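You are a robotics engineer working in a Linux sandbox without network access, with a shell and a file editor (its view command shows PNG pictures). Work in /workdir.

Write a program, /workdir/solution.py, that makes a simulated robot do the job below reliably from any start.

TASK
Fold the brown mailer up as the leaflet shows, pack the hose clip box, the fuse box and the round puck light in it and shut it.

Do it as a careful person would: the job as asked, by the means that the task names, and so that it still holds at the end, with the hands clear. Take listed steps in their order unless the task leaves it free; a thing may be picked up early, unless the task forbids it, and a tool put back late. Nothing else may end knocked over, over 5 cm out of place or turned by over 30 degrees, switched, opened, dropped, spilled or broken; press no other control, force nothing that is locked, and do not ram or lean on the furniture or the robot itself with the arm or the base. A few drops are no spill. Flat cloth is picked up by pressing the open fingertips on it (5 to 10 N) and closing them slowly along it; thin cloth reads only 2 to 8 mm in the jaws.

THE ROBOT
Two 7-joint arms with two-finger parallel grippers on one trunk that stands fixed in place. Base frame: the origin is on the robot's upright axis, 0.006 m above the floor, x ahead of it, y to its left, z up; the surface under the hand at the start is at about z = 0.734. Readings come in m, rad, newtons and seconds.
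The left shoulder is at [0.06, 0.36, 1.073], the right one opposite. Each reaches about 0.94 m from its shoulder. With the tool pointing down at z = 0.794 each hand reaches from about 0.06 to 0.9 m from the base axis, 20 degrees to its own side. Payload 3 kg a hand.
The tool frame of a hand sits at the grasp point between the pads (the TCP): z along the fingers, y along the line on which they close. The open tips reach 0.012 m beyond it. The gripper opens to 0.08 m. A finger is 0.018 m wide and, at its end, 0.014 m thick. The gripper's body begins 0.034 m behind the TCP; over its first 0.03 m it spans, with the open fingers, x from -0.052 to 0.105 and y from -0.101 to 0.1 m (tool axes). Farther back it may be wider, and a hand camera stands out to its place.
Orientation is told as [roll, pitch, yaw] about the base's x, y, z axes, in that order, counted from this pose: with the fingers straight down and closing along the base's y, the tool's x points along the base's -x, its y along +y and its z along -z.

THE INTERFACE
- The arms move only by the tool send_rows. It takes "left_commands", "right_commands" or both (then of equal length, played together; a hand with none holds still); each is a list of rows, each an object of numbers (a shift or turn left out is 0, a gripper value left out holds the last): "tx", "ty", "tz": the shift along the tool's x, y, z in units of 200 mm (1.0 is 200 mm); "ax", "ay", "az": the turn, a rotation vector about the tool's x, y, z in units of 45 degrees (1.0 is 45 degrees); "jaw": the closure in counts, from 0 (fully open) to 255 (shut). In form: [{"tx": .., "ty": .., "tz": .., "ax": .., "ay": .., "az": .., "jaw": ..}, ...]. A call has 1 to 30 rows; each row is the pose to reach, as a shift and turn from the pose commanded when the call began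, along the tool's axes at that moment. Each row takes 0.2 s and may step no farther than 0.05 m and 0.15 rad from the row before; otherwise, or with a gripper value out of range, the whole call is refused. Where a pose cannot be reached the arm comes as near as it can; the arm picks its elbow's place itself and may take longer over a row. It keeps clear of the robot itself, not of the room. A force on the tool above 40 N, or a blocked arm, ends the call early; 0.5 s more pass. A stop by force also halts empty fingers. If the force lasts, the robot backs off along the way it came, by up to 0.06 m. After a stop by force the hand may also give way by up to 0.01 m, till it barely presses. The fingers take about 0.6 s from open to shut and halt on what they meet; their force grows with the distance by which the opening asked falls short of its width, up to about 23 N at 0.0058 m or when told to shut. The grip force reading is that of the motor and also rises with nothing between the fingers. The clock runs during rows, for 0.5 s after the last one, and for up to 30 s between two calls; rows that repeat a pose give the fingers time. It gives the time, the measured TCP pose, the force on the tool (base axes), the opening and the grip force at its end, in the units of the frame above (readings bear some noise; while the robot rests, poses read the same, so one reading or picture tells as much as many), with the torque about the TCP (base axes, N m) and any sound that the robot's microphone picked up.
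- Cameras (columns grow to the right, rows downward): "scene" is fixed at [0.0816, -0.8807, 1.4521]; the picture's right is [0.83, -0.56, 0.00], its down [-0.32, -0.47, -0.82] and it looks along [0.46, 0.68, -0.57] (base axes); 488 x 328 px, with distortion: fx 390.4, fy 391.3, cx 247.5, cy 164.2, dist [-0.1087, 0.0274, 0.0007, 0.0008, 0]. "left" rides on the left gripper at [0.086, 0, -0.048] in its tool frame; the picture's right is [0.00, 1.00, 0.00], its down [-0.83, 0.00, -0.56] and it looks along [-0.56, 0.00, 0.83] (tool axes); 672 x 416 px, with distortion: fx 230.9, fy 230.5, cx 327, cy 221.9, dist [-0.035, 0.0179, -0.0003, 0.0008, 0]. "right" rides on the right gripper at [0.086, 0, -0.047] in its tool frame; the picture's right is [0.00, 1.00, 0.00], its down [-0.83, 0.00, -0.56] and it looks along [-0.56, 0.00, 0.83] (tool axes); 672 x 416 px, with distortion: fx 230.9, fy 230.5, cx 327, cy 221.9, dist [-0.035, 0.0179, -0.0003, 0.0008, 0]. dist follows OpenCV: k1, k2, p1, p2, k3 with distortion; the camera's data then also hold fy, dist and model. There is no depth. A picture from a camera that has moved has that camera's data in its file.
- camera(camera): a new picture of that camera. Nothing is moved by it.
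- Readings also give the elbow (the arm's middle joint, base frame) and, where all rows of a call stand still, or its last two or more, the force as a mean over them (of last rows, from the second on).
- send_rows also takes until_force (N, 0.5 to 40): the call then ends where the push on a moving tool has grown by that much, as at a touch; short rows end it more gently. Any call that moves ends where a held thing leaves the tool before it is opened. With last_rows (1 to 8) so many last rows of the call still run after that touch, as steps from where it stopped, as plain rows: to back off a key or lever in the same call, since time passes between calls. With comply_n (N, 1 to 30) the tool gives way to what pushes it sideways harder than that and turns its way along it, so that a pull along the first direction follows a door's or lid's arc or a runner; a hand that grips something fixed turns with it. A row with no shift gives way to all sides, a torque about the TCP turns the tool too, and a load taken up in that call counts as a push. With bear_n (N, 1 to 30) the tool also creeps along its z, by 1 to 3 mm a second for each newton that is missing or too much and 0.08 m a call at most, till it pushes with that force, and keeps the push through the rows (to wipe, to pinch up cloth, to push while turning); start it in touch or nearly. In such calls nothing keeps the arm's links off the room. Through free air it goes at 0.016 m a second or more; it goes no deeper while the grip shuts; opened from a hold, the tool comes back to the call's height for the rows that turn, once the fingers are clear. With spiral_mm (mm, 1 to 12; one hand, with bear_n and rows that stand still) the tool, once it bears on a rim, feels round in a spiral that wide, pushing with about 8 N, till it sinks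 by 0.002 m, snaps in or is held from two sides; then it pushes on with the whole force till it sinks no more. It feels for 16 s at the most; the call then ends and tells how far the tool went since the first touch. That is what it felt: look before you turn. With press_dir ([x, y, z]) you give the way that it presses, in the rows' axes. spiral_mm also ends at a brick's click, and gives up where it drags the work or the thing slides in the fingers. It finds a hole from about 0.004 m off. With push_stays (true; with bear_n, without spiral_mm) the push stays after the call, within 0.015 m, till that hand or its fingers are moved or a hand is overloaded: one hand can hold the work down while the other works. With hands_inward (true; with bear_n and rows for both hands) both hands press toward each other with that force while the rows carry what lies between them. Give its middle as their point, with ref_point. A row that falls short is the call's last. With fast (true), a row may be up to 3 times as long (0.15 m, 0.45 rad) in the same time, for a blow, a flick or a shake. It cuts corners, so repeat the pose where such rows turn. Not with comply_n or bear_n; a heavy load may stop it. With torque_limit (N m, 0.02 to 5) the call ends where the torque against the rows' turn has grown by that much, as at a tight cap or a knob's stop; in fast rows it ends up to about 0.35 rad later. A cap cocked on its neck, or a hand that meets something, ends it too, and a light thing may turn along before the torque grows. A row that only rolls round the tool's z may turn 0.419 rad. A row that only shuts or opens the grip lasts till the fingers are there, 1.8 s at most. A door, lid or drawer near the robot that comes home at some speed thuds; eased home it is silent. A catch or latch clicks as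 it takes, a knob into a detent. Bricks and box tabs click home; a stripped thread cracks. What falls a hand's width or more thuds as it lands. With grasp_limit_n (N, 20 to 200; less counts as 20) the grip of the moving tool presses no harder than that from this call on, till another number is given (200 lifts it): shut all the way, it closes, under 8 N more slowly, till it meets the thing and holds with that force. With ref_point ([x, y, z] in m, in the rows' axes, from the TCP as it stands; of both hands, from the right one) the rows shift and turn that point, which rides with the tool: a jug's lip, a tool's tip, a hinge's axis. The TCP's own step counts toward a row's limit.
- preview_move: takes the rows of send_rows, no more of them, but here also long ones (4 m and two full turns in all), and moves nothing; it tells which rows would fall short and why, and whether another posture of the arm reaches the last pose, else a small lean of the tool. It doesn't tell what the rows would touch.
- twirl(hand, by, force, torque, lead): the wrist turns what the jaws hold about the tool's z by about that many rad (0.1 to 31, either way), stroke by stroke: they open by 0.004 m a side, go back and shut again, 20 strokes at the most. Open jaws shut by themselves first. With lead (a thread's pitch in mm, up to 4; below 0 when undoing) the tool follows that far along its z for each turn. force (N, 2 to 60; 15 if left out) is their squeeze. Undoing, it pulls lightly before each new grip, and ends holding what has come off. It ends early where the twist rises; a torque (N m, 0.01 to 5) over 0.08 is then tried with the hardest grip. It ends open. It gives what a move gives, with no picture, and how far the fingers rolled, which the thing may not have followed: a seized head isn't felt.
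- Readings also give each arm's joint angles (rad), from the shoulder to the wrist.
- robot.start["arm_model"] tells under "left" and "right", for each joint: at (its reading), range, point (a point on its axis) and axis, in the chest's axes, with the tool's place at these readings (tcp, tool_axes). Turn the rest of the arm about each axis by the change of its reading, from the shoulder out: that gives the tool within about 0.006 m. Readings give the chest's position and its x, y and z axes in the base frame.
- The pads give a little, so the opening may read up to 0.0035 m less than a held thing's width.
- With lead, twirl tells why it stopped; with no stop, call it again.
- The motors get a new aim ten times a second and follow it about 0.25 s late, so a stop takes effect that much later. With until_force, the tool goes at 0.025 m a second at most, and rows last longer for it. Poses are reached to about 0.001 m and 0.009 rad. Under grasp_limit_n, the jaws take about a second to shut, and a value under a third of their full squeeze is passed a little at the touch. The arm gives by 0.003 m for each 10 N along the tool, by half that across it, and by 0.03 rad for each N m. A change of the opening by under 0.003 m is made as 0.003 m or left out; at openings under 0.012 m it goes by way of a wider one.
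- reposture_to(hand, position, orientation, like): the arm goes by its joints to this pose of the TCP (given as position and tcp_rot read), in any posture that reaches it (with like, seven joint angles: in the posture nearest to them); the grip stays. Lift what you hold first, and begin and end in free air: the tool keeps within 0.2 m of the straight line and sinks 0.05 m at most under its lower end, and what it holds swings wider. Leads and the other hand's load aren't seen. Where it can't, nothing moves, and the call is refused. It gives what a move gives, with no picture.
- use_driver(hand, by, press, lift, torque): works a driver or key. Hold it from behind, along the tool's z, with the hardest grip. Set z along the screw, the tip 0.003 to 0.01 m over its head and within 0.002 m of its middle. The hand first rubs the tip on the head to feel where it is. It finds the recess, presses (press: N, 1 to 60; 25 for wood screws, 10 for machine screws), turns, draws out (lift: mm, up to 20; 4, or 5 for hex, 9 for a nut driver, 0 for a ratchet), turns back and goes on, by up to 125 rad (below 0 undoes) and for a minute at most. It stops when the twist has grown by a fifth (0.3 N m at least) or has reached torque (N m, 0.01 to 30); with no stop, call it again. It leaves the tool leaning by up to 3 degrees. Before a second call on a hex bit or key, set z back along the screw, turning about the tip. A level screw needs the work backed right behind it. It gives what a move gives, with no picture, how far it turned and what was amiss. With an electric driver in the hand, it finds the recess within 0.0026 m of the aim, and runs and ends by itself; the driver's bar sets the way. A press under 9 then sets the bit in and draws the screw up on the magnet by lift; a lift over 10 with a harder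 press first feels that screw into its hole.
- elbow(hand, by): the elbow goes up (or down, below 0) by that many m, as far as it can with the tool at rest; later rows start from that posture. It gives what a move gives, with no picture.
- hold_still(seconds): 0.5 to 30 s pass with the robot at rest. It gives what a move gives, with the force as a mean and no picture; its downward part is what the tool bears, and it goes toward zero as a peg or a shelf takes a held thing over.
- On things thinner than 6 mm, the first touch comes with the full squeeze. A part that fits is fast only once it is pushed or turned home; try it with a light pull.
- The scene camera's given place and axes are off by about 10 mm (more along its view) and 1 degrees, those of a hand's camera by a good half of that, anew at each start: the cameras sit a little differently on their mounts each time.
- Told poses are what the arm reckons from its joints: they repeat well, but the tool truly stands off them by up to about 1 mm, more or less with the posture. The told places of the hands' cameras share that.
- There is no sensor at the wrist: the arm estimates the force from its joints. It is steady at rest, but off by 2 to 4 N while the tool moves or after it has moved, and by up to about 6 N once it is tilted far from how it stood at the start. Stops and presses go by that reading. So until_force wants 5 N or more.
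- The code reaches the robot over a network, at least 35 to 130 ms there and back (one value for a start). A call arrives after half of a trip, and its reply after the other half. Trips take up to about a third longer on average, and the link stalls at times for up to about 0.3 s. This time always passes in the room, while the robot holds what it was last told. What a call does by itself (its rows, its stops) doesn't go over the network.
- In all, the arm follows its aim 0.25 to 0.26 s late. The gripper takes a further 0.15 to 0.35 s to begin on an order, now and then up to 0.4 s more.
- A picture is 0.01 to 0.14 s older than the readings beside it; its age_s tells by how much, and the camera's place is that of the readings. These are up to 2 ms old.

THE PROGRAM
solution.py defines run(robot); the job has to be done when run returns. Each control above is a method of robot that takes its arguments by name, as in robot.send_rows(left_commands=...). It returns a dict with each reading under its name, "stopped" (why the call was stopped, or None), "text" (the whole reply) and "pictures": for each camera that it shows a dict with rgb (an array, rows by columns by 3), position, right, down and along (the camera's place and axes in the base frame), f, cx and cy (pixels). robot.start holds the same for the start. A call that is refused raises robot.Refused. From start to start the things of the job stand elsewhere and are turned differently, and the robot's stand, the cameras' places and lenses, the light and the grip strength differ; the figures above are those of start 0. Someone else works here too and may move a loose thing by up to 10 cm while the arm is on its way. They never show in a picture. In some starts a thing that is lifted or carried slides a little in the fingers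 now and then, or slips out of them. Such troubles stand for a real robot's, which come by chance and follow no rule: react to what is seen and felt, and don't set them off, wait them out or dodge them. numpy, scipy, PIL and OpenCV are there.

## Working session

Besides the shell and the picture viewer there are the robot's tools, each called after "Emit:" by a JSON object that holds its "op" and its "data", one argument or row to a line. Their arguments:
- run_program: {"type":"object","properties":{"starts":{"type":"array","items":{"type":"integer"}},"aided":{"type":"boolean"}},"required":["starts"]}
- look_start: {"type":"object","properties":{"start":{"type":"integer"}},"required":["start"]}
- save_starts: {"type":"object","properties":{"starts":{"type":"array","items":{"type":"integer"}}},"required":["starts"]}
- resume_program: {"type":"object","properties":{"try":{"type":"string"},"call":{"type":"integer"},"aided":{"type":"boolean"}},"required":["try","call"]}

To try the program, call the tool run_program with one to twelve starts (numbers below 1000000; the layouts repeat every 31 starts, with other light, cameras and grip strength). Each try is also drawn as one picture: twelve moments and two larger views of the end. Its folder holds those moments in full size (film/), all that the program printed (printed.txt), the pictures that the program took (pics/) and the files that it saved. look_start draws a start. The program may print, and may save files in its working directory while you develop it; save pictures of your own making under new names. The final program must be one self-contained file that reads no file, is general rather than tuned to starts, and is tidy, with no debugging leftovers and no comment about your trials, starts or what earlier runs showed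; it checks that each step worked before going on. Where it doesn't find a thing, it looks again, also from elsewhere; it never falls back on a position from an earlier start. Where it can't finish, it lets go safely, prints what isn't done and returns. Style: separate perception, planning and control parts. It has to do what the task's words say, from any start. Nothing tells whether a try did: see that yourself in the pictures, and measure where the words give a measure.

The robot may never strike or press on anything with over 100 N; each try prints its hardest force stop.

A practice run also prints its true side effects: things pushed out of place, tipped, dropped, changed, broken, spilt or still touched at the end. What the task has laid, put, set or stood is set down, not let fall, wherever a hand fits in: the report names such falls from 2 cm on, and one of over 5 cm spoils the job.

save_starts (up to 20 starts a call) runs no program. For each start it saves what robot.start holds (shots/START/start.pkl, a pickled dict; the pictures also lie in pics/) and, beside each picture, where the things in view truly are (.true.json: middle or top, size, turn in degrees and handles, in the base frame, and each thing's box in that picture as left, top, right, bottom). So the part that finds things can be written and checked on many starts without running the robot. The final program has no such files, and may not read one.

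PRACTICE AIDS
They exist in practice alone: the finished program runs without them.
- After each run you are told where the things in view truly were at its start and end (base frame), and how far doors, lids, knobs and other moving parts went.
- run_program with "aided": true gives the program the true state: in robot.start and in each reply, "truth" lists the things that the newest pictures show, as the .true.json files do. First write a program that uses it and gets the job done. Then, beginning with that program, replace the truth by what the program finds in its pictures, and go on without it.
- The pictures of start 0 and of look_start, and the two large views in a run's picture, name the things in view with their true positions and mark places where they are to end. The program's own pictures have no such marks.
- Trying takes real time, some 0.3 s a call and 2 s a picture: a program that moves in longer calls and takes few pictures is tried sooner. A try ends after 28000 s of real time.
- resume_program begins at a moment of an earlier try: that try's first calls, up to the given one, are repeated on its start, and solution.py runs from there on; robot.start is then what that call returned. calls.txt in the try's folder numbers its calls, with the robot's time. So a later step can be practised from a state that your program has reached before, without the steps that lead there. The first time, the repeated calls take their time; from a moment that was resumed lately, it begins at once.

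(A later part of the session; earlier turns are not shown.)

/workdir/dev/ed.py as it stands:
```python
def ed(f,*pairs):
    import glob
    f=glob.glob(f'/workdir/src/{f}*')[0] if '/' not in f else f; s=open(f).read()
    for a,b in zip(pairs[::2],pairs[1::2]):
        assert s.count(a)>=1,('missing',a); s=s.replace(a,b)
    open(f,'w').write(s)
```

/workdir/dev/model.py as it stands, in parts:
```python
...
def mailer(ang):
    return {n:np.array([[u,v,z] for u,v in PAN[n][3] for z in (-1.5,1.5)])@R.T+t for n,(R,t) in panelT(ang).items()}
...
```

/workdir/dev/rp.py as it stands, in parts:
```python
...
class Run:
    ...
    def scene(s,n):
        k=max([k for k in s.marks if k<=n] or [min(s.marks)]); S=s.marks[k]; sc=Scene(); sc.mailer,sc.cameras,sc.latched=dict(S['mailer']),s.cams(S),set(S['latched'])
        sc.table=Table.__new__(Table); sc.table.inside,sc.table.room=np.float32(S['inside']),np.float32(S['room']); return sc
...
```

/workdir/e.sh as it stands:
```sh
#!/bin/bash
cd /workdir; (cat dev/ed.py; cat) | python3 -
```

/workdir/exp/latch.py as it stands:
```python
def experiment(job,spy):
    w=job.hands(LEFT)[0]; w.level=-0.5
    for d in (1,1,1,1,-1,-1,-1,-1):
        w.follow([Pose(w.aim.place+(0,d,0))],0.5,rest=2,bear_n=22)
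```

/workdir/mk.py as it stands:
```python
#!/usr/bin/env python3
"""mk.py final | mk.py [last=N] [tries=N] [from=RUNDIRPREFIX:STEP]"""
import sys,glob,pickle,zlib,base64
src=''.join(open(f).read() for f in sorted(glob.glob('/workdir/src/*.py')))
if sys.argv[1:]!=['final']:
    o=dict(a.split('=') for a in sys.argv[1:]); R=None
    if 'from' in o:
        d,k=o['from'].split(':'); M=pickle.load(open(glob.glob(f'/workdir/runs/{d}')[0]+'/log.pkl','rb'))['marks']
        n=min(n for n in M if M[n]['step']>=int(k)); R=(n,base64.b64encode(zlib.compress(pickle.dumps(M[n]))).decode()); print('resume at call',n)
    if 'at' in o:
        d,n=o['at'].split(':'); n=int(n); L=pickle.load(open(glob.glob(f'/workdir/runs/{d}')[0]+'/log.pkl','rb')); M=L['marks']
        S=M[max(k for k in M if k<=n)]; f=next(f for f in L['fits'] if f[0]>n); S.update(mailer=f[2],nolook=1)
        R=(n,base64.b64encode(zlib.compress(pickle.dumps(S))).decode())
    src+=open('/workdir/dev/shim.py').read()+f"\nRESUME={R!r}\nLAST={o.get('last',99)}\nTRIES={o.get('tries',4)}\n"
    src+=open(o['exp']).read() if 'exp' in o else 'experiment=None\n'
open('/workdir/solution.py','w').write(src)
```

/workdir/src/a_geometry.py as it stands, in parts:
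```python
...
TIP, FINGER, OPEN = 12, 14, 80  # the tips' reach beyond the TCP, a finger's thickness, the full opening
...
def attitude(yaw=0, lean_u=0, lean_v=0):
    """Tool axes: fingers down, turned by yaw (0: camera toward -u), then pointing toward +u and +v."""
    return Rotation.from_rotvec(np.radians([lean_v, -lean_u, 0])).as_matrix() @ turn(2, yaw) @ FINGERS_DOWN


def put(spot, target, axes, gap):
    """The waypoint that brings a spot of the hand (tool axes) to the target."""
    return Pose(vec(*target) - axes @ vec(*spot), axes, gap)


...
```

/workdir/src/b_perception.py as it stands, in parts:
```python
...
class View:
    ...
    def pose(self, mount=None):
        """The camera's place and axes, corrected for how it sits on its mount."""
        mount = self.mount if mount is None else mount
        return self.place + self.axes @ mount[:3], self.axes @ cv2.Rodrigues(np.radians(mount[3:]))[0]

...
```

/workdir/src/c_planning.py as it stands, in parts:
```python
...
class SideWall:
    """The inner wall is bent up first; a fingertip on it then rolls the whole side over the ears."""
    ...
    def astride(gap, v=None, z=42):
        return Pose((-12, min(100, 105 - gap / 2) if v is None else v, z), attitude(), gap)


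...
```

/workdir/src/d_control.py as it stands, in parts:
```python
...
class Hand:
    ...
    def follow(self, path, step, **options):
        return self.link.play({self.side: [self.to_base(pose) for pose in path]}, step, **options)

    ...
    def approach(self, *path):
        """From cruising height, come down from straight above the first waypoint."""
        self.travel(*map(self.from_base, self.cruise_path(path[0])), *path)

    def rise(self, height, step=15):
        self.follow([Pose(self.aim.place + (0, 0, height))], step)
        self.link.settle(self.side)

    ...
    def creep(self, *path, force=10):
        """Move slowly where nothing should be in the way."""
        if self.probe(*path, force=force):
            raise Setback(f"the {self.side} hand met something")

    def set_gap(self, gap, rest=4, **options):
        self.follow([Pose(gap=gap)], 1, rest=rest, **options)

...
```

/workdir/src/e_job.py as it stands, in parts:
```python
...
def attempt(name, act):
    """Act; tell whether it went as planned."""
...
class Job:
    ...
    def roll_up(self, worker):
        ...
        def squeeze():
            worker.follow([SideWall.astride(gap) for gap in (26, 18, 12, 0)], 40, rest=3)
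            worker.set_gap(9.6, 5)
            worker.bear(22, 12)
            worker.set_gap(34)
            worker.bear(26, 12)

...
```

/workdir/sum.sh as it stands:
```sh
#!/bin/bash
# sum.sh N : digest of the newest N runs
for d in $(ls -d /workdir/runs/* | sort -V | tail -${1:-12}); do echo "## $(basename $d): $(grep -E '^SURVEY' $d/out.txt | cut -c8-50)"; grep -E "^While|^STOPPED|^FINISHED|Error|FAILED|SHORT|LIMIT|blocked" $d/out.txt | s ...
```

Emit:
{"op": "run_program", "data": {
  "starts": [329,331,332,333,334,335],
  "aided": true
}}

```text
start 329: the program ran to its end; ended at 1308 s after 626 calls; force stops 1, the hardest at 40 N; side effects: none; picture: runs/073_start329/film.png
truly, at the start (base frame, m): brown mailer middle [0.64, 0.077, 0.747], turned -172.0 degrees; hose clip box middle [0.519, -0.35, 0.755], turned -167.0 degrees; brown mailer inside top [0.64, 0.073, 0.748], turned -172.0 degrees; fuse box middle [0.63, 0.369, 0.754], turned -152.0 degrees; round puck light middle [0.462, 0.36, 0.754], turned 3.0 degrees; brown mailer right lid wing middle [0.549, -0.132, 0.747], turned to 0.0 degrees (shut 90.0, open 0.0); brown mailer right back ear middle [0.525, -0.036, 0.747], turned to 0.0 degrees (shut 90.0, open 0.0); brown mailer lid middle [0.665, -0.116, 0.747], turned to -0.0 degrees (shut 90.0, open 0.0); brown mailer right front ear middle [0.499, 0.156, 0.747], turned to -0.0 degrees (shut 90.0, open 0.0); brown mailer tuck flap middle [0.678, -0.208, 0.747], turned to -0.0 degrees (shut 90.0, open 0.0); brown mailer front wall middle [0.627, 0.174, 0.747], turned to 0.0 degrees (shut 90.0, open 0.0); brown mailer back wall middle [0.653, -0.02, 0.747], turned to -0.0 degrees (shut 90.0, open 0.0); brown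 mailer right outer wall middle [0.503, 0.059, 0.747], turned to 0.0 degrees (shut 90.0, open 0.0); brown mailer right wall top middle [0.466, 0.054, 0.747], turned to 0.0 degrees (shut 90.0, open 0.0); brown mailer right inner wall middle [0.43, 0.049, 0.747], turned to 0.0 degrees (shut 90.0, open 0.0); brown mailer left lid wing middle [0.782, -0.101, 0.747], turned to 0.0 degrees (shut 90.0, open 0.0)
truly, at the end (base frame, m): brown mailer middle [0.511, -0.002, 0.747], turned 1.0 degrees; brown mailer left wall top middle [0.41, -0.004, 0.815], turned to 87.3 degrees (shut 90.0, open 0.0); brown mailer lid middle [0.511, -0.002, 0.813], turned to 91.2 degrees (shut 90.0, open 0.0); brown mailer back wall middle [0.509, 0.061, 0.781], turned to 91.0 degrees (shut 90.0, open 0.0); brown mailer front wall middle [0.512, -0.067, 0.781], turned to 89.3 degrees (shut 90.0, open 0.0); brown mailer tuck flap middle [0.512, -0.064, 0.78], turned to 88.5 degrees (shut 90.0, open 0.0); brown mailer left lid wing middle [0.421, -0.003, 0.787], turned to 94.5 degrees (shut 90.0, open 0.0); brown mailer left inner wall middle [0.414, -0.004, 0.782], turned to 92.1 degrees (shut 90.0, open 0.0); brown mailer right wall top middle [0.611, 0.0, 0.815], turned to 87.8 degrees (shut 90.0, open 0.0); brown mailer left outer wall middle [0.407, -0.004, 0.781], turned to 89.6 degrees (shut 90.0, open 0.0); brown mailer right inner wall middle [0.607, -0.001, 0.782], turned to 91.6 degrees (shut 90.0, open 0.0); brown mailer right outer wall middle [0.614, 0.0, 0.781], turned to 89.6 degrees (shut 90.0, open 0.0)
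truly, parts that move: brown mailer right lid wing turns from 90 (shut) to 0 (open) degrees: 0 at the start, 0 to 162.2 on the way, 94.6 at the end; brown mailer right back ear turns from 90 (shut) to 0 (open) degrees: 0 at the start, -15.6 to 149.4 on the way, 89.6 at the end; brown mailer lid turns from 90 (shut) to 0 (open) degrees: -0 at the start, -3.7 to 91.2 on the way, 91.2 at the end; brown mailer right front ear turns from 90 (shut) to 0 (open) degrees: -0 at the start, -21.9 to 148.9 on the way, 89.6 at the end; brown mailer tuck flap turns from 90 (shut) to 0 (open) degrees: -0 at the start, -0 to 109 on the way, 88.5 at the end; brown mailer front wall turns from 90 (shut) to 0 (open) degrees: 0 at the start, 0 to 144.4 on the way, 89.3 at the end; brown mailer back wall turns from 90 (shut) to 0 (open) degrees: -0 at the start, -0 to 143.2 on the way, 91 at the end; brown mailer right outer wall turns from 90 (shut) to 0 (open) degrees: 0 at the start, -0.2 to 90.4 on the way, 89.6 at the end

start 331: the program ran to its end; ended at 1178 s after 545 calls; force stops 0; side effects: none; picture: runs/073_start331/film.png
truly, at the start (base frame, m): brown mailer middle [0.567, 0.174, 0.747], turned -51.0 degrees; hose clip box middle [0.557, -0.327, 0.755], turned 132.0 degrees; brown mailer inside top [0.57, 0.176, 0.748], turned -51.0 degrees; fuse box middle [0.446, 0.47, 0.754], turned -113.0 degrees; round puck light middle [0.593, 0.47, 0.754], turned -90.0 degrees; brown mailer right front ear middle [0.573, 0.013, 0.747], turned to -0.0 degrees (shut 90.0, open 0.0); brown mailer right outer wall middle [0.653, 0.067, 0.747], turned to 0.0 degrees (shut 90.0, open 0.0); brown mailer right wall top middle [0.677, 0.038, 0.747],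 turned to 0.0 degrees (shut 90.0, open 0.0); brown mailer right inner wall middle [0.7, 0.009, 0.747], turned to 0.0 degrees (shut 90.0, open 0.0); brown mailer left inner wall middle [0.434, 0.338, 0.747], turned to 0.0 degrees (shut 90.0, open 0.0); brown mailer front wall middle [0.491, 0.112, 0.747], turned to 0.0 degrees (shut 90.0, open 0.0); brown mailer left wall top middle [0.457, 0.31, 0.747], turned to 0.0 degrees (shut 90.0, open 0.0); brown mailer left outer wall middle [0.48, 0.281, 0.747], turned to 0.0 degrees (shut 90.0, open 0.0); brown mailer left back ear middle [0.561, 0.335, 0.747], turned to 0.0 degrees (shut 90.0, open 0.0); brown mailer right back ear middle [0.723, 0.135, 0.747], turned to 0.0 degrees (shut 90.0, open 0.0); brown mailer left front ear middle [0.411, 0.213, 0.747], turned to -0.0 degrees (shut 90.0, open 0.0)
truly, at the end (base frame, m): brown mailer middle [0.51, 0.002, 0.747], turned -1.0 degrees; brown mailer left wall top middle [0.41, 0.003, 0.815], turned to 87.7 degrees (shut 90.0, open 0.0); brown mailer lid middle [0.51, 0.002, 0.812], turned to 91.0 degrees (shut 90.0, open 0.0); brown mailer front wall middle [0.509, -0.063, 0.78], turned to 89.3 degrees (shut 90.0, open 0.0); brown mailer back wall middle [0.511, 0.065, 0.781], turned to 91.1 degrees (shut 90.0, open 0.0); brown mailer tuck flap middle [0.509, -0.06, 0.779], turned to 88.6 degrees (shut 90.0, open 0.0); brown mailer left lid wing middle [0.42, 0.004, 0.787], turned to 94.6 degrees (shut 90.0, open 0.0); brown mailer left inner wall middle [0.414, 0.003, 0.781], turned to 91.7 degrees (shut 90.0, open 0.0); brown mailer left outer wall middle [0.407, 0.003, 0.781], turned to 89.6 degrees (shut 90.0, open 0.0); brown mailer right wall top middle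 [0.611, 0.0, 0.815], turned to 88.0 degrees (shut 90.0, open 0.0); brown mailer right inner wall middle [0.607, 0.0, 0.781], turned to 91.4 degrees (shut 90.0, open 0.0); brown mailer right outer wall middle [0.614, 0.0, 0.781], turned to 89.6 degrees (shut 90.0, open 0.0)
truly, parts that move: brown mailer right front ear turns from 90 (shut) to 0 (open) degrees: -0 at the start, -16.6 to 153.5 on the way, 89.6 at the end; brown mailer right outer wall turns from 90 (shut) to 0 (open) degrees: 0 at the start, -0.1 to 90.4 on the way, 89.6 at the end; brown mailer right wall top turns from 90 (shut) to 0 (open) degrees: 0 at the start, -0.1 to 91.2 on the way, 88 at the end; brown mailer right inner wall turns from 90 (shut) to 0 (open) degrees: 0 at the start, 0 to 140.5 on the way, 91.4 at the end; brown mailer left inner wall turns from 90 (shut) to 0 (open) degrees: 0 at the start, 0 to 134.6 on the way, 91.7 at the end; brown mailer front wall turns from 90 (shut) to 0 (open) degrees: 0 at the start, 0 to 142.5 on the way, 89.3 at the end; brown mailer left wall top turns from 90 (shut) to 0 (open) degrees: 0 at the start, -0.1 to 91.2 on the way, 87.7 at the end; brown mailer left outer wall turns from 90 (shut) to 0 (open) degrees: 0 at the start, 0 to 90.4 on the way, 89.6 at the end

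start 332: the program ran to its end; ended at 1311 s after 600 calls; force stops 1, the hardest at 40 N; side effects: none; picture: runs/073_start332/film.png
truly, at the start (base frame, m): brown mailer middle [0.585, 0.063, 0.735], turned 139.0 degrees; hose clip box middle [0.713, -0.418, 0.743], turned -49.0 degrees; brown mailer inside top [0.582, 0.06, 0.736], turned 139.0 degrees; fuse box middle [0.562, 0.368, 0.742], turned -154.0 degrees; round puck light middle [0.442, 0.311, 0.742], turned 94.0 degrees; brown mailer left back ear middle [0.619, -0.094, 0.735], turned to 0.0 degrees (shut 90.0, open 0.0); brown mailer right front ear middle [0.551, 0.221, 0.735], turned to -0.0 degrees (shut 90.0, open 0.0); brown mailer left lid wing middle [0.546, -0.161, 0.735], turned to 0.0 degrees (shut 90.0, open 0.0); brown mailer right wall top middle [0.453, 0.178, 0.735], turned to 0.0 degrees (shut 90.0, open 0.0); brown mailer right outer wall middle [0.481, 0.153, 0.735], turned to 0.0 degrees (shut 90.0, open 0.0); brown mailer right inner wall middle [0.425, 0.202, 0.735], turned to 0.0 degrees (shut 90.0, open 0.0); brown mailer left wall top middle [0.717, -0.051, 0.735], turned to 0.0 degrees (shut 90.0, open 0.0); brown mailer left outer wall middle [0.689, -0.027, 0.735], turned to 0.0 degrees (shut 90.0, open 0.0); brown mailer left inner wall middle [0.745, -0.075, 0.735], turned to 0.0 degrees (shut 90.0, open 0.0); brown mailer back wall middle [0.521, -0.011, 0.735], turned to -0.0 degrees (shut 90.0, open 0.0); brown mailer lid middle [0.457, -0.084, 0.735], turned to 0.0 degrees (shut 90.0, open 0.0)
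truly, at the end (base frame, m): brown mailer middle [0.511, 0.003, 0.735], turned -1.0 degrees; brown mailer left wall top middle [0.411, 0.005, 0.803], turned to 88.0 degrees (shut 90.0, open 0.0); brown mailer lid middle [0.511, 0.003, 0.801], turned to 91.0 degrees (shut 90.0, open 0.0); brown mailer back wall middle [0.512, 0.066, 0.769], turned to 91.1 degrees (shut 90.0, open 0.0); brown mailer front wall middle [0.509, -0.061, 0.769], turned to 89.3 degrees (shut 90.0, open 0.0); brown mailer tuck flap middle [0.509, -0.058, 0.768], turned to 88.6 degrees (shut 90.0, open 0.0); brown mailer left lid wing middle [0.42, 0.005, 0.775], turned to 93.4 degrees (shut 90.0, open 0.0); brown mailer left inner wall middle [0.414, 0.005, 0.77], turned to 91.4 degrees (shut 90.0, open 0.0); brown mailer left outer wall middle [0.407, 0.005, 0.769], turned to 89.6 degrees (shut 90.0, open 0.0); brown mailer right wall top middle [0.611, 0.001, 0.803], turned to 88.1 degrees (shut 90.0, open 0.0); brown mailer right inner wall middle [0.607, 0.001, 0.77], turned to 91.3 degrees (shut 90.0, open 0.0); brown mailer right outer wall middle [0.614, 0.001, 0.769], turned to 89.6 degrees (shut 90.0, open 0.0)
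truly, parts that move: brown mailer left back ear turns from 90 (shut) to 0 (open) degrees: 0 at the start, -22.9 to 148.9 on the way, 89.6 at the end; brown mailer right front ear turns from 90 (shut) to 0 (open) degrees: -0 at the start, -19.1 to 151.2 on the way, 89.6 at the end; brown mailer left lid wing turns from 90 (shut) to 0 (open) degrees: 0 at the start, -0.1 to 160.2 on the way, 93.4 at the end; brown mailer right wall top turns from 90 (shut) to 0 (open) degrees: 0 at the start, -0.2 to 91.2 on the way, 88.1 at the end; brown mailer right outer wall turns from 90 (shut) to 0 (open) degrees: 0 at the start, 0 to 90.4 on the way, 89.6 at the end; brown mailer right inner wall turns from 90 (shut) to 0 (open) degrees: 0 at the start, 0 to 138.9 on the way, 91.3 at the end; brown mailer left wall top turns from 90 (shut) to 0 (open) degrees: 0 at the start, 0 to 91.6 on the way, 88 at the end; brown mailer left outer wall turns from 90 (shut) to 0 (open) degrees: 0 at the start, 0 to 90.4 on the way, 89.6 at the end

start 333: the program ran to its end; ended at 1282 s after 597 calls; force stops 0; side effects: none; picture: runs/073_start333/film.png
truly, at the start (base frame, m): brown mailer middle [0.54, 0.015, 0.733], turned -74.0 degrees; hose clip box middle [0.601, -0.359, 0.741], turned -69.0 degrees; brown mailer inside top [0.544, 0.016, 0.735], turned -74.0 degrees; fuse box middle [0.636, 0.254, 0.741], turned 31.0 degrees; round puck light middle [0.329, 0.38, 0.741], turned -126.0 degrees; brown mailer right inner wall middle [0.599, -0.188, 0.733], turned to 0.0 degrees (shut 90.0, open 0.0); brown mailer right wall top middle [0.589, -0.153, 0.733], turned to 0.0 degrees (shut 90.0, open 0.0); brown mailer right front ear middle [0.483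, -0.136, 0.733], turned to -0.0 degrees (shut 90.0, open 0.0); brown mailer right outer wall middle [0.578, -0.117, 0.733], turned to 0.0 degrees (shut 90.0, open 0.0); brown mailer right back ear middle [0.669, -0.082, 0.733], turned to 0.0 degrees (shut 90.0, open 0.0); brown mailer left back ear middle [0.596, 0.166, 0.733], turned to 0.0 degrees (shut 90.0, open 0.0); brown mailer left inner wall middle [0.48, 0.218, 0.733], turned to 0.0 degrees (shut 90.0, open 0.0); brown mailer front wall middle [0.446, -0.012, 0.733], turned to 0.0 degrees (shut 90.0, open 0.0); brown mailer left wall top middle [0.491, 0.183, 0.733], turned to 0.0 degrees (shut 90.0, open 0.0); brown mailer left outer wall middle [0.501, 0.147, 0.733], turned to 0.0 degrees (shut 90.0, open 0.0); brown mailer left lid wing middle [0.694, 0.182, 0.733], turned to 0.0 degrees (shut 90.0, open 0.0)
truly, at the end (base frame, m): brown mailer middle [0.513, -0.003, 0.733], turned 1.0 degrees; brown mailer left wall top middle [0.413, -0.004, 0.801], turned to 87.9 degrees (shut 90.0, open 0.0); brown mailer lid middle [0.513, -0.002, 0.799], turned to 91.2 degrees (shut 90.0, open 0.0); brown mailer back wall middle [0.512, 0.061, 0.767], turned to 90.9 degrees (shut 90.0, open 0.0); brown mailer front wall middle [0.514, -0.067, 0.767], turned to 89.4 degrees (shut 90.0, open 0.0); brown mailer tuck flap middle [0.514, -0.064, 0.766], turned to 88.4 degrees (shut 90.0, open 0.0); brown mailer left lid wing middle [0.423, -0.003, 0.773], turned to 94.3 degrees (shut 90.0, open 0.0); brown mailer left outer wall middle [0.409, -0.004, 0.767], turned to 89.6 degrees (shut 90.0, open 0.0); brown mailer right wall top middle [0.613, -0.002, 0.801], turned to 87.8 degrees (shut 90.0, open 0.0); brown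 mailer right inner wall middle [0.609, -0.002, 0.768], turned to 91.6 degrees (shut 90.0, open 0.0); brown mailer right outer wall middle [0.616, -0.002, 0.767], turned to 89.6 degrees (shut 90.0, open 0.0)
truly, parts that move: brown mailer right inner wall turns from 90 (shut) to 0 (open) degrees: 0 at the start, 0 to 139.4 on the way, 91.6 at the end; brown mailer right wall top turns from 90 (shut) to 0 (open) degrees: 0 at the start, -0.1 to 91.2 on the way, 87.8 at the end; brown mailer right front ear turns from 90 (shut) to 0 (open) degrees: -0 at the start, -20.9 to 151.3 on the way, 89.6 at the end; brown mailer right outer wall turns from 90 (shut) to 0 (open) degrees: 0 at the start, 0 to 90.5 on the way, 89.6 at the end; brown mailer right back ear turns from 90 (shut) to 0 (open) degrees: 0 at the start, -19.2 to 148 on the way, 89.6 at the end; brown mailer left back ear turns from 90 (shut) to 0 (open) degrees: 0 at the start, -19.2 to 144.6 on the way, 89.6 at the end; brown mailer left inner wall turns from 90 (shut) to 0 (open) degrees: 0 at the start, 0 to 126.8 on the way, 91.5 at the end; brown mailer front wall turns from 90 (shut) to 0 (open) degrees: 0 at the start, 0 to 144.1 on the way, 89.4 at the end

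start 334: the program ran to its end; ended at 890 s after 407 calls; force stops 0; side effects: none; picture: runs/073_start334/film.png
truly, at the start (base frame, m): brown mailer middle [0.453, 0.071, 0.748], turned -108.0 degrees; hose clip box middle [0.664, -0.354, 0.756], turned -147.0 degrees; brown mailer inside top [0.457, 0.07, 0.75], turned -108.0 degrees; fuse box middle [0.762, 0.181, 0.756], turned 107.0 degrees; round puck light middle [0.464, 0.406, 0.756], turned 75.0 degrees; brown mailer right back ear middle [0.504, -0.082, 0.748], turned to 0.0 degrees (shut 90.0, open 0.0); brown mailer right lid wing middle [0.602, -0.102, 0.748], turned to 0.0 degrees (shut 90.0, open 0.0); brown mailer left inner wall middle [0.519, 0.272, 0.748], turned to 0.0 degrees (shut 90.0, open 0.0); brown mailer left wall top middle [0.507, 0.237, 0.748], turned to 0.0 degrees (shut 90.0, open 0.0); brown mailer right inner wall middle [0.387, -0.13, 0.748], turned to 0.0 degrees (shut 90.0, open 0.0); brown mailer right wall top middle [0.398, -0.095, 0.748], turned to 0.0 degrees (shut 90.0, open 0.0); brown mailer right outer wall middle [0.41, -0.06, 0.748], turned to 0.0 degrees (shut 90.0, open 0.0); brown mailer left outer wall middle [0.496, 0.201, 0.748], turned to 0.0 degrees (shut 90.0, open 0.0); brown mailer left back ear middle [0.585, 0.163, 0.748], turned to 0.0 degrees (shut 90.0, open 0.0); brown mailer back wall middle [0.546, 0.04, 0.748], turned to -0.0 degrees (shut 90.0, open 0.0); brown mailer lid middle [0.638, 0.01, 0.748], turned to -0.0 degrees (shut 90.0, open 0.0)
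truly, at the end (base frame, m): brown mailer middle [0.545, 0.0, 0.748], turned -90.0 degrees; hose clip box middle [0.69, -0.381, 0.756], turned -147.0 degrees; brown mailer inside top [0.549, 0.0, 0.75], turned -90.0 degrees; fuse box middle [0.78, 0.24, 0.756], turned 107.0 degrees; round puck light middle [0.464, 0.406, 0.756], turned 75.0 degrees; brown mailer tuck flap middle [0.607, 0.0, 0.969], turned to 19.7 degrees (shut 90.0, open 0.0); brown mailer right lid wing middle [0.617, -0.118, 0.879], turned to 0.1 degrees (shut 90.0, open 0.0); brown mailer left lid wing middle [0.618, 0.117, 0.879], turned to -0.1 degrees (shut 90.0, open 0.0); brown mailer left inner wall middle [0.545, 0.112, 0.817], turned to 58.8 degrees (shut 90.0, open 0.0); brown mailer lid middle [0.617, 0.0, 0.878], turned to 7.6 degrees (shut 90.0, open 0.0); brown mailer left wall top middle [0.545, 0.145, 0.804], turned to 54.2 degrees (shut 90.0, open 0.0); brown mailer left front ear middle [0.506, 0.1, 0.784], turned to 88.6 degrees (shut 90.0, open 0.0); brown mailer right front ear middle [0.474, -0.129, 0.78], turned to -6.0 degrees (shut 90.0, open 0.0); brown mailer left outer wall middle [0.545, 0.125, 0.775], turned to 50.8 degrees (shut 90.0, open 0.0); brown mailer left back ear middle [0.585, 0.102, 0.784], turned to 85.0 degrees (shut 90.0, open 0.0); brown mailer right back ear middle [0.615, -0.129, 0.78], turned to -5.4 degrees (shut 90.0, open 0.0)
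truly, parts that move: brown mailer right back ear turns from 90 (shut) to 0 (open) degrees: 0 at the start, -18.5 to 1.2 on the way, -5.4 at the end; brown mailer right lid wing turns from 90 (shut) to 0 (open) degrees: 0 at the start, 0 to 0.1 on the way, 0.1 at the end; brown mailer left inner wall turns from 90 (shut) to 0 (open) degrees: 0 at the start, 0 to 134.4 on the way, 58.8 at the end; brown mailer left wall top turns from 90 (shut) to 0 (open) degrees: 0 at the start, 0 to 91.4 on the way, 54.2 at the end; brown mailer right inner wall turns from 90 (shut) to 0 (open) degrees: 0 at the start, 0 to 0.2 on the way, 0.1 at the end; brown mailer right wall top turns from 90 (shut) to 0 (open) degrees: 0 at the start, -0.1 to 0 on the way, -0.1 at the end; brown mailer right outer wall turns from 90 (shut) to 0 (open) degrees: 0 at the start, -0.2 to 0.5 on the way, 0.2 at the end; brown mailer left outer wall turns from 90 (shut) to 0 (open) degrees: 0 at the start, 0 to 90.4 on the way, 50.8 at the end

start 335: the program ran to its end; ended at 1317 s after 625 calls; force stops 0; side effects: none; picture: runs/073_start335/film.png
truly, at the start (base frame, m): brown mailer middle [0.376, 0.035, 0.741], turned -100.0 degrees; hose clip box middle [0.457, -0.247, 0.749], turned -100.0 degrees; brown mailer inside top [0.38, 0.034, 0.742], turned -100.0 degrees; fuse box middle [0.55, 0.225, 0.748], turned 167.0 degrees; round puck light middle [0.322, 0.331, 0.748], turned -81.0 degrees; brown mailer right lid wing middle [0.548, -0.115, 0.741], turned to 0.0 degrees (shut 90.0, open 0.0); brown mailer tuck flap middle [0.659, -0.015, 0.741], turned to -0.0 degrees (shut 90.0, open 0.0); brown mailer lid middle [0.568, 0.001, 0.741], turned to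 -0.0 degrees (shut 90.0, open 0.0); brown mailer right back ear middle [0.449, -0.109, 0.741], turned to 0.0 degrees (shut 90.0, open 0.0); mailer leaflet middle [0.781, -0.394, 0.872], turned -70.0 degrees; brown mailer left lid wing middle [0.589, 0.116, 0.741], turned to 0.0 degrees (shut 90.0, open 0.0); brown mailer left inner wall middle [0.414, 0.243, 0.741], turned to 0.0 degrees (shut 90.0, open 0.0); brown mailer left back ear middle [0.494, 0.145, 0.741], turned to 0.0 degrees (shut 90.0, open 0.0); brown mailer back wall middle [0.473, 0.018, 0.741], turned to -0.0 degrees (shut 90.0, open 0.0); brown mailer left wall top middle [0.407, 0.207, 0.741], turned to 0.0 degrees (shut 90.0, open 0.0); brown mailer left outer wall middle [0.401, 0.17, 0.741], turned to 0.0 degrees (shut 90.0, open 0.0)
truly, at the end (base frame, m): brown mailer middle [0.5, -0.01, 0.741], turned 0.0 degrees; brown mailer left wall top middle [0.4, -0.01, 0.809], turned to 87.9 degrees (shut 90.0, open 0.0); brown mailer lid middle [0.5, -0.01, 0.806], turned to 91.2 degrees (shut 90.0, open 0.0); brown mailer back wall middle [0.5, 0.053, 0.775], turned to 91.0 degrees (shut 90.0, open 0.0); brown mailer front wall middle [0.5, -0.075, 0.774], turned to 89.4 degrees (shut 90.0, open 0.0); brown mailer tuck flap middle [0.5, -0.072, 0.773], turned to 88.5 degrees (shut 90.0, open 0.0); brown mailer left lid wing middle [0.409, -0.01, 0.781], turned to 92.6 degrees (shut 90.0, open 0.0); brown mailer left inner wall middle [0.404, -0.01, 0.775], turned to 91.5 degrees (shut 90.0, open 0.0); brown mailer right wall top middle [0.6, -0.01, 0.809], turned to 87.8 degrees (shut 90.0, open 0.0); brown mailer left outer wall middle [0.397, -0.01, 0.775], turned to 89.6 degrees (shut 90.0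, open 0.0); brown mailer right inner wall middle [0.597, -0.01, 0.775], turned to 91.6 degrees (shut 90.0, open 0.0); brown mailer right outer wall middle [0.604, -0.01, 0.775], turned to 89.6 degrees (shut 90.0, open 0.0)
truly, parts that move: brown mailer right lid wing turns from 90 (shut) to 0 (open) degrees: 0 at the start, -0.4 to 160.8 on the way, 93.5 at the end; brown mailer tuck flap turns from 90 (shut) to 0 (open) degrees: -0 at the start, -0 to 112.8 on the way, 88.5 at the end; brown mailer lid turns from 90 (shut) to 0 (open) degrees: -0 at the start, -1 to 91.2 on the way, 91.2 at the end; brown mailer right back ear turns from 90 (shut) to 0 (open) degrees: 0 at the start, -19.5 to 143.8 on the way, 89.6 at the end; brown mailer left lid wing turns from 90 (shut) to 0 (open) degrees: 0 at the start, -0.2 to 159.5 on the way, 92.6 at the end; brown mailer left inner wall turns from 90 (shut) to 0 (open) degrees: 0 at the start, 0 to 133.4 on the way, 91.5 at the end; brown mailer left back ear turns from 90 (shut) to 0 (open) degrees: 0 at the start, -19.5 to 144.2 on the way, 89.6 at the end; brown mailer back wall turns from 90 (shut) to 0 (open) degrees: -0 at the start, -0 to 144.8 on the way, 91 at the end
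```

```bash
cd /workdir && ./sum.sh 6 200; grep -h SHOWS runs/073*/out.txt | awk '{printf "%s%s ", substr($3,1,1),$4}'; echo; sed -n '/== 5 roll/,$p' runs/073_start334/out.txt | sed 's/|M[^|]*|//' | sed -n '8,48p' | cut -c1-130
```

```text
## 073_start329: [640.5  76.  -82.4] 746.2 |M -1 -0 -1 y0| [
[221] fold_ears+3.bear_down R(-64 -77 53.8) F(-0 -2 5) g2.8 |M -1 2 -1 y-0| stopped in row 2 (right hand): LIMIT 40 N
[360] lead_round+6.follow R(25 -57 60.0) F(-0 0 0) g26.3 |M -1 2 -1 y0| Rbe=138 stopped in row 22 (left hand): the arm was blocked (arm near the other arm)
[361] lead_round+6.follow R(25 -57 60.1) F(0 0 -0) g26.3 |M -1 2 -1 y0| stopped in row 1 (left hand): the arm was blocked (arm near the other arm)
FINISHED
## 073_start331: [566.9 174.4  38.9] 745.7 |M -0 -0 -0 y0| [
While making room: the hose clip box is not between the fingers
FINISHED
## 073_start332: [ 584.5   63.  -130.9] 734.3 |M -0 0 -1 y-0
[204] grip_card+3.set_gap L(-71 26 54.4) F(-1 0 1) g2.9 |M -1 1 -1 y1| stopped in row 1 (left hand): LIMIT 40 N
FINISHED
## 073_start333: [539.   13.9  16.3] 731.6 |M 1 1 -0 y-0| [ 
While making room: the fuse box is not between the fingers
FINISHED
## 073_start334: [453.1  70.5 -18.2] 747.0 |M -0 0 -0 y0| [-
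While trying to roll in the left wall: the left hand met something
While trying to roll in the left wall: the left hand met something
STOPPED could not roll in the left wall
## 073_start335: [376.7  35.2 -10.1] 739.6 |M -1 -0 -0 y0| [
While making room: the hose clip box slipped from the fingers
While making room: the hose clip box is not between the fingers
While making room: the fuse box slipped from the fingers
FINISHED
b0.83 w0.74 r0.83 b0.84 w0.73 r0.83 b0.19 b0.84 b0.83 w0.8 r0.82 w0.79 r0.86 b0.85 w0.78 r0.85 r0.0 r0.85 b0.82 w0.78 r0.85 b0.83 r0.86 b0.85 b0.0 b0.86 r0.85 b0.86 w0.78 r0.85 
[259] roll_up+1.approach L(-31 304 42.1) F(0 1 1) g66.1 
[260] roll_up+2.creep L(-31 306 16.6) F(1 1 1) g66.1 
[261] roll_up+3.find_table L(-31 307 12.1) F(-1 0 1) g66.1  stopped in row 10 (left hand): TOUCH
[262] roll_up+5.follow L(-31 292 12.2) F(1 10 0) g64.4 
[263] roll_up+6.follow L(-30 270 64.9) F(-1 6 5) g64.4  Li=31 Lt=16
[264] roll_up+7.follow L(-31 300 12.6) F(-1 -2 2) g66.1  Li=11 Lt=2
[265] roll_up+8.follow L(-30 248 68.3) F(-1 2 -0) g65.5  Li=51 Lo=2 Lt=17
[266] roll_up+9.follow L(-11 214 65.2) F(0 1 3) g65.8  Li=86 Lo=0 Lt=15
[267] roll_up+10.follow L(-12 84 85.9) F(0 0 1) g65.8  Lbe=88 Li=88 Lo=82 Lt=13
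[268] roll_up+11.creep L(-12 89 43.7) F(-2 -2 5) g30.5  Lbe=90 Li=134 Lo=90 Lt=16
[269] roll_up+12.follow L(-13 97 42.4) F(-2 -6 2) g15.4  Li=126 Lt=44
[270] latch+15.attempt L(-12 99 42.6) F(-1 -4 4) g38.4  Li=123 Lt=34
[271] latch+15.attempt L(-12 98 41.4) F(-2 -3 8) g38.6 
[272] latch+15.attempt L(-11 96 36.5) F(-7 -0 27) g38.1  Li=66 Lt=91
[273] latch+15.rise L(-12 99 38.4) F(-2 -3 1) g38.4  Li=85 Lo=89 Lt=75
[274] latch+15.attempt L(-13 100 40.8) F(-0 -4 0) g9.2  Li=111 Lo=90 Lt=69
[275] latch+15.attempt L(-12 100 42.1) F(-1 -1 1) g10.1  Li=110
[276] latch+15.attempt L(-12 100 38.7) F(-1 1 7) g10.1 
[277] latch+15.attempt L(-12 100 38.5) F(-6 5 21) g10.4 
[278] latch+15.attempt L(-12 100 38.9) F(-0 -0 2) g34.2  Li=96 Lt=67
[279] latch+15.attempt L(-12 99 38.0) F(-2 -1 9) g34.2  Li=86 Lt=78
[280] latch+15.attempt L(-12 98 36.5) F(-7 0 25) g34.2  Li=72 Lt=91
[281] latch+15.rise L(-12 100 42.4) F(-0 -0 -2) g34.2  Li=89 Lt=73
[282] latch+15.attempt L(-12 99 42.7) F(1 0 -0) g38.4  Lo=88 Lt=70
[283] latch+15.attempt L(-12 98 38.1) F(-2 -1 8) g38.4  Li=83 Lt=77
[284] latch+15.attempt L(-12 97 36.4) F(-7 -1 27) g38.4  Li=69 Lt=91
[285] latch+15.rise L(-12 99 38.8) F(-1 -2 1) g38.6  Li=86 Lt=74
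[286] latch+15.attempt L(-12 100 42.0) F(-1 -3 0) g9.2  Li=111 Lo=90 Lt=69
[287] latch+15.attempt L(-12 100 42.5) F(-2 -2 0) g10.4  Li=109
[288] latch+15.attempt L(-12 100 38.9) F(-1 -2 4) g10.4 
[289] latch+15.attempt L(-11 100 38.8) F(-6 3 21) g10.4 
[290] latch+15.attempt L(-11 99 39.2) F(-2 -2 1) g34.7  Li=96 Lt=67
[291] latch+15.attempt L(-11 98 37.5) F(-2 -0 9) g34.4  Li=79 Lt=83
[292] latch+15.attempt L(-11 98 36.3) F(-7 -0 25) g34.4  Li=71 Lt=91
[293] latch+15.rise L(-12 100 42.2) F(-1 -1 -0) g34.7  Li=88 Lt=74
[294] latch+15.attempt L(-12 98 42.4) F(-0 -1 1) g37.8  Lo=88 Lt=71
[295] latch+15.attempt L(-11 98 37.7) F(-2 -0 7) g37.8  Li=79 Lt=81
[296] latch+15.attempt L(-11 97 36.5) F(-8 -1 27) g37.5  Li=71 Lt=91
[297] latch+15.rise L(-11 98 38.5) F(1 -1 1) g37.8  Li=85 Lt=76
[298] latch+15.attempt L(-13 99 42.0) F(-1 -3 1) g9.2  Li=111 Lo=90 Lt=69
[299] latch+15.attempt L(-13 99 42.2) F(-0 -3 1) g10.1  Li=110
```

```bash
cd /workdir && cat dev/latch.py; python3 dev/latch.py '07[23]*' | cut -c1-150; grep -n "class SideWall" -A 48 src/c_planning.py | cut -d- -f2-; grep -n "^def flank" -A 12 src/c_planning.py | cut -d- -f2-
```

```text
import pickle,glob,sys,numpy as np
for d in sorted(glob.glob('/workdir/runs/'+sys.argv[1])):
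    try: L=pickle.load(open(d+'/log.pkl','rb'))['log']
    except Exception: continue
    for s in('left','right'):
        def st(e):
            T={t['name'][13:]:t for t in e.get('truth',[])}; g=lambda n:T.get(n,{}).get('now',np.nan)
            return g(s+' wall top'),g(s+' outer wall')+g(s+' wall top')+g(s+' inner wall')-270,g(s+' outer wall'),g('back wall'),e[s+'_finger_gap']*1000,e[s+'_wrist_force'][2]
        for a,b in zip(L,L[1:]):
            A,B=st(a),st(b)
            if 7<B[4]<13 and B[5]>12 and A[5]<10 and A[0]>30: print(d[14:],s[0],b['n'],'t%.0f sum%.1f o%.1f B%.0f g%.1f F%.0f'%A,'-> t%.0f sum%.1f o%.1f B%.0f g%.1f F%.0f'%B,b.get('heard',''))
072_start322 l 274 t77 sum0.0 o89.8 B84 g9.5 F9 -> t83 sum0.0 o89.7 B88 g9.7 F22 click, click
072_start322 r 368 t79 sum-0.9 o89.8 Bnan g10.3 F7 -> t85 sum0.6 o90.2 Bnan g11.0 F21 click, click
072_start323 l 292 t75 sum-0.1 o89.8 B84 g9.5 F8 -> t83 sum0.2 o89.8 B88 g9.7 F23 click, click
072_start323 r 385 t76 sum-0.1 o89.8 Bnan g9.5 F10 -> t81 sum0.5 o90.2 Bnan g10.0 F22 click, click
072_start326 l 290 t74 sum0.2 o90.3 B84 g9.7 F9 -> t81 sum0.2 o90.2 B88 g9.9 F22 click, click
072_start326 r 367 t78 sum-1.1 o89.7 Bnan g11.2 F9 -> t80 sum0.2 o89.9 Bnan g9.2 F21 click, click
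072_start327 l 294 t80 sum-0.3 o89.7 B84 g9.9 F9 -> t90 sum-0.1 o89.6 B88 g10.3 F23 click, click
072_start327 r 389 t75 sum-0.4 o89.8 Bnan g9.9 F9 -> t82 sum0.0 o89.7 Bnan g10.3 F23 click, click
072_start328 r 374 t78 sum0.3 o90.0 Bnan g9.4 F7 -> t78 sum0.6 o90.3 Bnan g9.4 F25 
073_start329 l 316 t70 sum-0.6 o90.0 B84 g9.8 F8 -> t80 sum-0.9 o89.7 B88 g10.4 F24 click, click
073_start329 r 413 t69 sum-0.6 o90.0 Bnan g9.8 F2 -> t84 sum0.2 o89.8 Bnan g9.8 F20 click, click
073_start331 l 268 t76 sum-0.3 o89.8 B85 g9.7 F9 -> t84 sum0.5 o90.1 B88 g10.6 F22 click, click
073_start331 r 347 t75 sum-0.2 o89.8 Bnan g9.7 F8 -> t83 sum0.3 o90.0 Bnan g10.3 F21 click, click
073_start332 l 309 t75 sum-0.4 o90.0 B85 g9.8 F10 -> t81 sum0.6 o90.3 B88 g10.6 F22 click, click
073_start332 r 403 t75 sum0.0 o89.8 Bnan g9.6 F9 -> t82 sum0.0 o89.7 Bnan g9.6 F22 click, click
073_start333 l 267 t69 sum-1.1 o89.9 B84 g10.3 F10 -> t69 sum-1.0 o90.1 B84 g10.3 F20 
073_start333 l 279 t74 sum0.1 o89.9 B84 g9.5 F5 -> t83 sum0.1 o89.7 B88 g9.7 F21 click, click
073_start334 l 289 t69 sum-1.7 o89.9 B84 g10.4 F4 -> t70 sum-1.7 o89.9 B84 g10.4 F21 
073_start334 l 301 t69 sum-1.2 o89.9 B85 g10.1 F7 -> t69 sum-1.3 o89.9 B85 g10.1 F22 
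073_start334 l 313 t69 sum-1.5 o89.9 B84 g10.4 F8 -> t69 sum-1.6 o89.9 B84 g10.4 F21 
073_start334 l 325 t69 sum-1.4 o89.9 B85 g10.4 F9 -> t69 sum-1.4 o89.9 B85 g10.4 F22 
073_start334 l 337 t69 sum-1.0 o90.0 B85 g10.1 F9 -> t69 sum-1.1 o90.0 B85 g10.1 F20 
073_start335 l 302 t72 sum-0.6 o90.3 B84 g10.1 F6 -> t85 sum0.8 o90.4 B87 g10.9 F24 click, click
073_start335 r 397 t77 sum-0.2 o89.8 Bnan g9.8 F8 -> t81 sum0.3 o90.0 Bnan g10.4 F22 click, click
328:class SideWall:
    """The inner wall is bent up first; a fingertip on it then rolls the whole side over the ears."""

    GAP = 66
    SPOT = (0, -GAP / 2 - FINGER, TIP)

    @classmethod
    def at(cls, point, u=-31):
        return put(cls.SPOT, (u, point[0], max(point[1], 0)), attitude(), cls.GAP)

    @classmethod
    def edge(cls, angle, radius, rise=0):
        return cls.at((175, rise) + radius * heading(angle))

    @classmethod
    def face(cls, outer, top, inner, along):
        return cls.at(flank(outer, top, inner, along), u=-12)

    @classmethod
    def roll(cls):
        """Ends by drawing the wall inward, so that it stands upright wherever the fingertip took hold."""
        return ([cls.face(a, 9, max(84, 95 - a / 3), 52) for a in (*range(5, 46, 8), *range(50, 91, 8))]
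                + [cls.at((38, 73.5), u=-12)])

    @staticmethod
    def turn_down():
        """The inner finger leads the wall down into the box while the outer one closes in on the outer wall."""
        def pose(gap):
            z, inner = (np.interp(gap, (30, 38, 46, 54, 62, 66), row) for row in ((31, 37, 43.5, 51, 60, 68), (75, 68, 62, 57, 53.5, 52)))
            return Pose((-12, inner + gap / 2, z + TIP), attitude(), gap)
        return [pose(gap) for gap in range(66, 29, -4)]

    @staticmethod
    def astride(gap, v=None, z=42):
        return Pose((-12, min(100, 105 - gap / 2) if v is None else v, z), attitude(), gap)


class Lid:
    """The hand that bends the tuck and steers it in behind the front wall, and the one that backs the box."""

    CREASE = 192.7  # the tuck's crease, along back wall and lid

    @staticmethod
    def point(lid, tuck, along, rise=0):
        u, z = spine(89.5, lid, tuck, along)
        return vec(u, 0, z + rise)

    @classmethod
    def palm(cls, tuck, rise=0):
211:def flank(outer, top, inner, along):
    """(v, z) of the inner wall's outer face, this far along it, when the side's creases are so bent."""
    point = vec(103.4, CARD / 2) + 67.9 * heading(outer) + 6.7 * heading(outer + top)
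    return point + along * heading(outer + top + inner) + CARD / 2 * heading(outer + top + inner - 90)


class FrontWall:
    """A fingertip's outer edge, set by angle and radius about the front crease."""

    SPOT = (0, OPEN / 2 + FINGER, TIP)
    HOLD = Pose((32, -68, 21), attitude(180, -20), OPEN)

    @classmethod
```

```bash
cd /workdir && sed -n '/== 5 roll/,$p' runs/073_start334/out.txt | sed 's/|M[^|]*|//' | sed -n '89,114p' | cut -c1-150; cat exp/latch.py | head -20
```

```text
[340] latch+15.attempt L(-10 98 36.7) F(-6 -1 25) g34.2  Li=71 Lt=91
[341] latch+15.rise L(-10 100 42.1) F(-1 -0 1) g34.2  Li=88 Lt=74
[342] roll_side+13.set_gap L(-11 100 42.2) F(-1 0 1) g44.5  Lo=88 Lt=69
[343] roll_side+14.rise L(-10 100 112.1) F(-2 3 -1) g44.2  Lbe=86 Li=65 Lo=52 Lt=49
[344] roll_side+15.travel L(-30 219 170.2) F(-1 -1 -0) g44.2 
[345] lift_away+3.rise L(-30 219 182.6) F(-0 -1 -2) g44.2 
[346] lift_away+5.travel L(-29 219 340.2) F(-1 -0 -0) g44.2 
[347] lift_away+6.approach L(-24 312 339.2) F(-2 0 1) g80.1 
[348] lift_away+2.set_gap R(-64 -77 42.6) F(-2 -3 4) g45.1  F=84
[349] lift_away+3.rise R(-64 -78 54.9) F(0 -0 0) g45.1 
[350] lift_away+5.travel R(-65 -78 340.3) F(1 -3 -0) g45.1 
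[351] lift_away+6.approach R(-18 -310 339.0) F(-1 -4 -0) g80.1 
  [354] SEE2  [543.7  -2.   -0.7]  308/0.99 Lo=52(52) Lt=49(49) Li=91(65)
[358] grip_card+1.approach R(-75 -93 92.9) F(0 -1 -0) g50.1 
[359] grip_card+2.creep R(-70 -78 53.6) F(-1 -1 2) g50.1 
[360] grip_card+3.set_gap R(-70 -78 53.6) F(-1 -1 1) g2.8 
  [361] SEE1  [546.8  -1.7  -0.3]  77/1.00
[362] grip_front_wall+5.follow R(-64 -78 54.1) F(-1 -3 -1) g2.8  F=89
[363] roll_side+3.bear_down R(-64 -78 52.8) F(-4 -3 14) g2.8 
[364] roll_up+1.approach L(-31 305 41.4) F(-1 2 1) g66.1 
[365] roll_up+2.creep L(-31 306 17.2) F(-0 1 2) g66.1 
[366] roll_up+3.find_table L(-31 306 12.3) F(-2 1 0) g66.1  stopped in row 10 (left hand): TOUCH
[367] roll_up+8.follow L(-31 247 67.2) F(-1 2 -1) g66.1 
[368] roll_up+9.follow L(-11 213 64.6) F(-0 2 2) g66.1 
[369] roll_up+10.follow L(-12 84 84.8) F(-1 2 1) g66.1 
[370] roll_up+11.creep L(-12 84 81.2) F(-2 2 4) g58.2  Lbe=88 Li=59 Lt=57 stopped in row 5 (left hand): TOUCH
def experiment(job,spy):
    w=job.hands(LEFT)[0]; w.level=-0.5
    for d in (1,1,1,1,-1,-1,-1,-1):
        w.follow([Pose(w.aim.place+(0,d,0))],0.5,rest=2,bear_n=22)
```

```bash
cd /workdir && grep -n "^def attitude" -A 14 src/a_geometry.py | cut -d- -f2- && ./e.sh <<'E'
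ed('c','''    @staticmethod
    def turn_down():''','''    @staticmethod
    def push_up():
        """For a rolled side that has sprung back: the outer finger, held lower than the inner one, sets it upright."""
        return [put((0, gap / 2, TIP), (-12, v, z), attitude(0, 0, lean), gap)
                for v, z, lean, gap in ((185, 110, -30, 70), (175, 44, -30, 70), (106, 48, -30, 70), (108, 52, 0, 54))]

    @staticmethod
    def turn_down(first_gap):''','range(66, 29, -4)]','range(first_gap, 29, -4)]',
'''            z, inner = (np.interp(gap, (30, 38, 46, 54, 62, 66), row) for row in ((31, 37, 43.5, 51, 60, 68), (75, 68, 62, 57, 53.5, 52)))
''','''            z, inner = (np.interp(gap, (30, 38, 46, 54, 62, 66), row)
                        for row in ((31, 37, 43.5, 51, 60, 68), (75, 68, 62, 57, 53.5, 52)))
''','''    GAP = 66
''','''    GAP = 66
    PINCHES = (8.1, 8.4, 8.7, 9.0, 9.3, 9.6)  # openings that may hold the tabs over their slots, by the grip's strength
''')
ed('e','''        else:
            self.roll_up(worker)
''','''        else:
            if sum(self.scene.mailer[crease] for crease in walls) > 140:
                worker.approach(SideWall.push_up()[0])
                worker.creep(*SideWall.push_up(), force=20)
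            else:
                self.roll_up(worker)
            worker.creep(*SideWall.turn_down(worker.pose.gap), force=20)
            worker.follow([SideWall.astride(gap, z=43) for gap in (26, 20, 14)], 40, rest=3)
''','''        worker.creep(*SideWall.turn_down(), force=20)
        worker.follow([SideWall.astride(gap, z=43) for gap in (26, 20, 14)], 40, rest=3)
''','','''        def squeeze():''','''        def squeeze(pinch):''','worker.set_gap(9.6, 5)','worker.set_gap(pinch, 5)',
'''        for press, lift in 6 * ((square, 13), (squeeze, 16)):
            worker.rise(lift if attempt("latch the wall", press) else 5)
            if self.link.clicks >= before + 2:
                return True
''','''        for pinch in SideWall.PINCHES:
            for press, lift in ((square, 13), (partial(squeeze, pinch), 16)):
                worker.rise(lift if attempt("latch the wall", press) else 5)
                if self.link.clicks >= before + 2:
                    return True
''')
ed('c','range(first_gap, 29, -4)]','range(66, 29, -4) if gap < first_gap + 2]')
E
./mk.py tries=2 at=073_start334:354 last=8
```

```text
55:def attitude(yaw=0, lean_u=0, lean_v=0):
    """Tool axes: fingers down, turned by yaw (0: camera toward -u), then pointing toward +u and +v."""
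    return Rotation.from_rotvec(np.radians([lean_v, -lean_u, 0])).as_matrix() @ turn(2, yaw) @ FINGERS_DOWN


def put(spot, target, axes, gap):
    """The waypoint that brings a spot of the hand (tool axes) to the target."""
    return Pose(vec(*target) - axes @ vec(*spot), axes, gap)


class Frame:
    """A level frame on the table."""

    def __init__(self, x=0, y=0, yaw=0, z=0):
        self.origin, self.yaw, self.axes = vec(x, y, z), yaw, turn(2, yaw)
```

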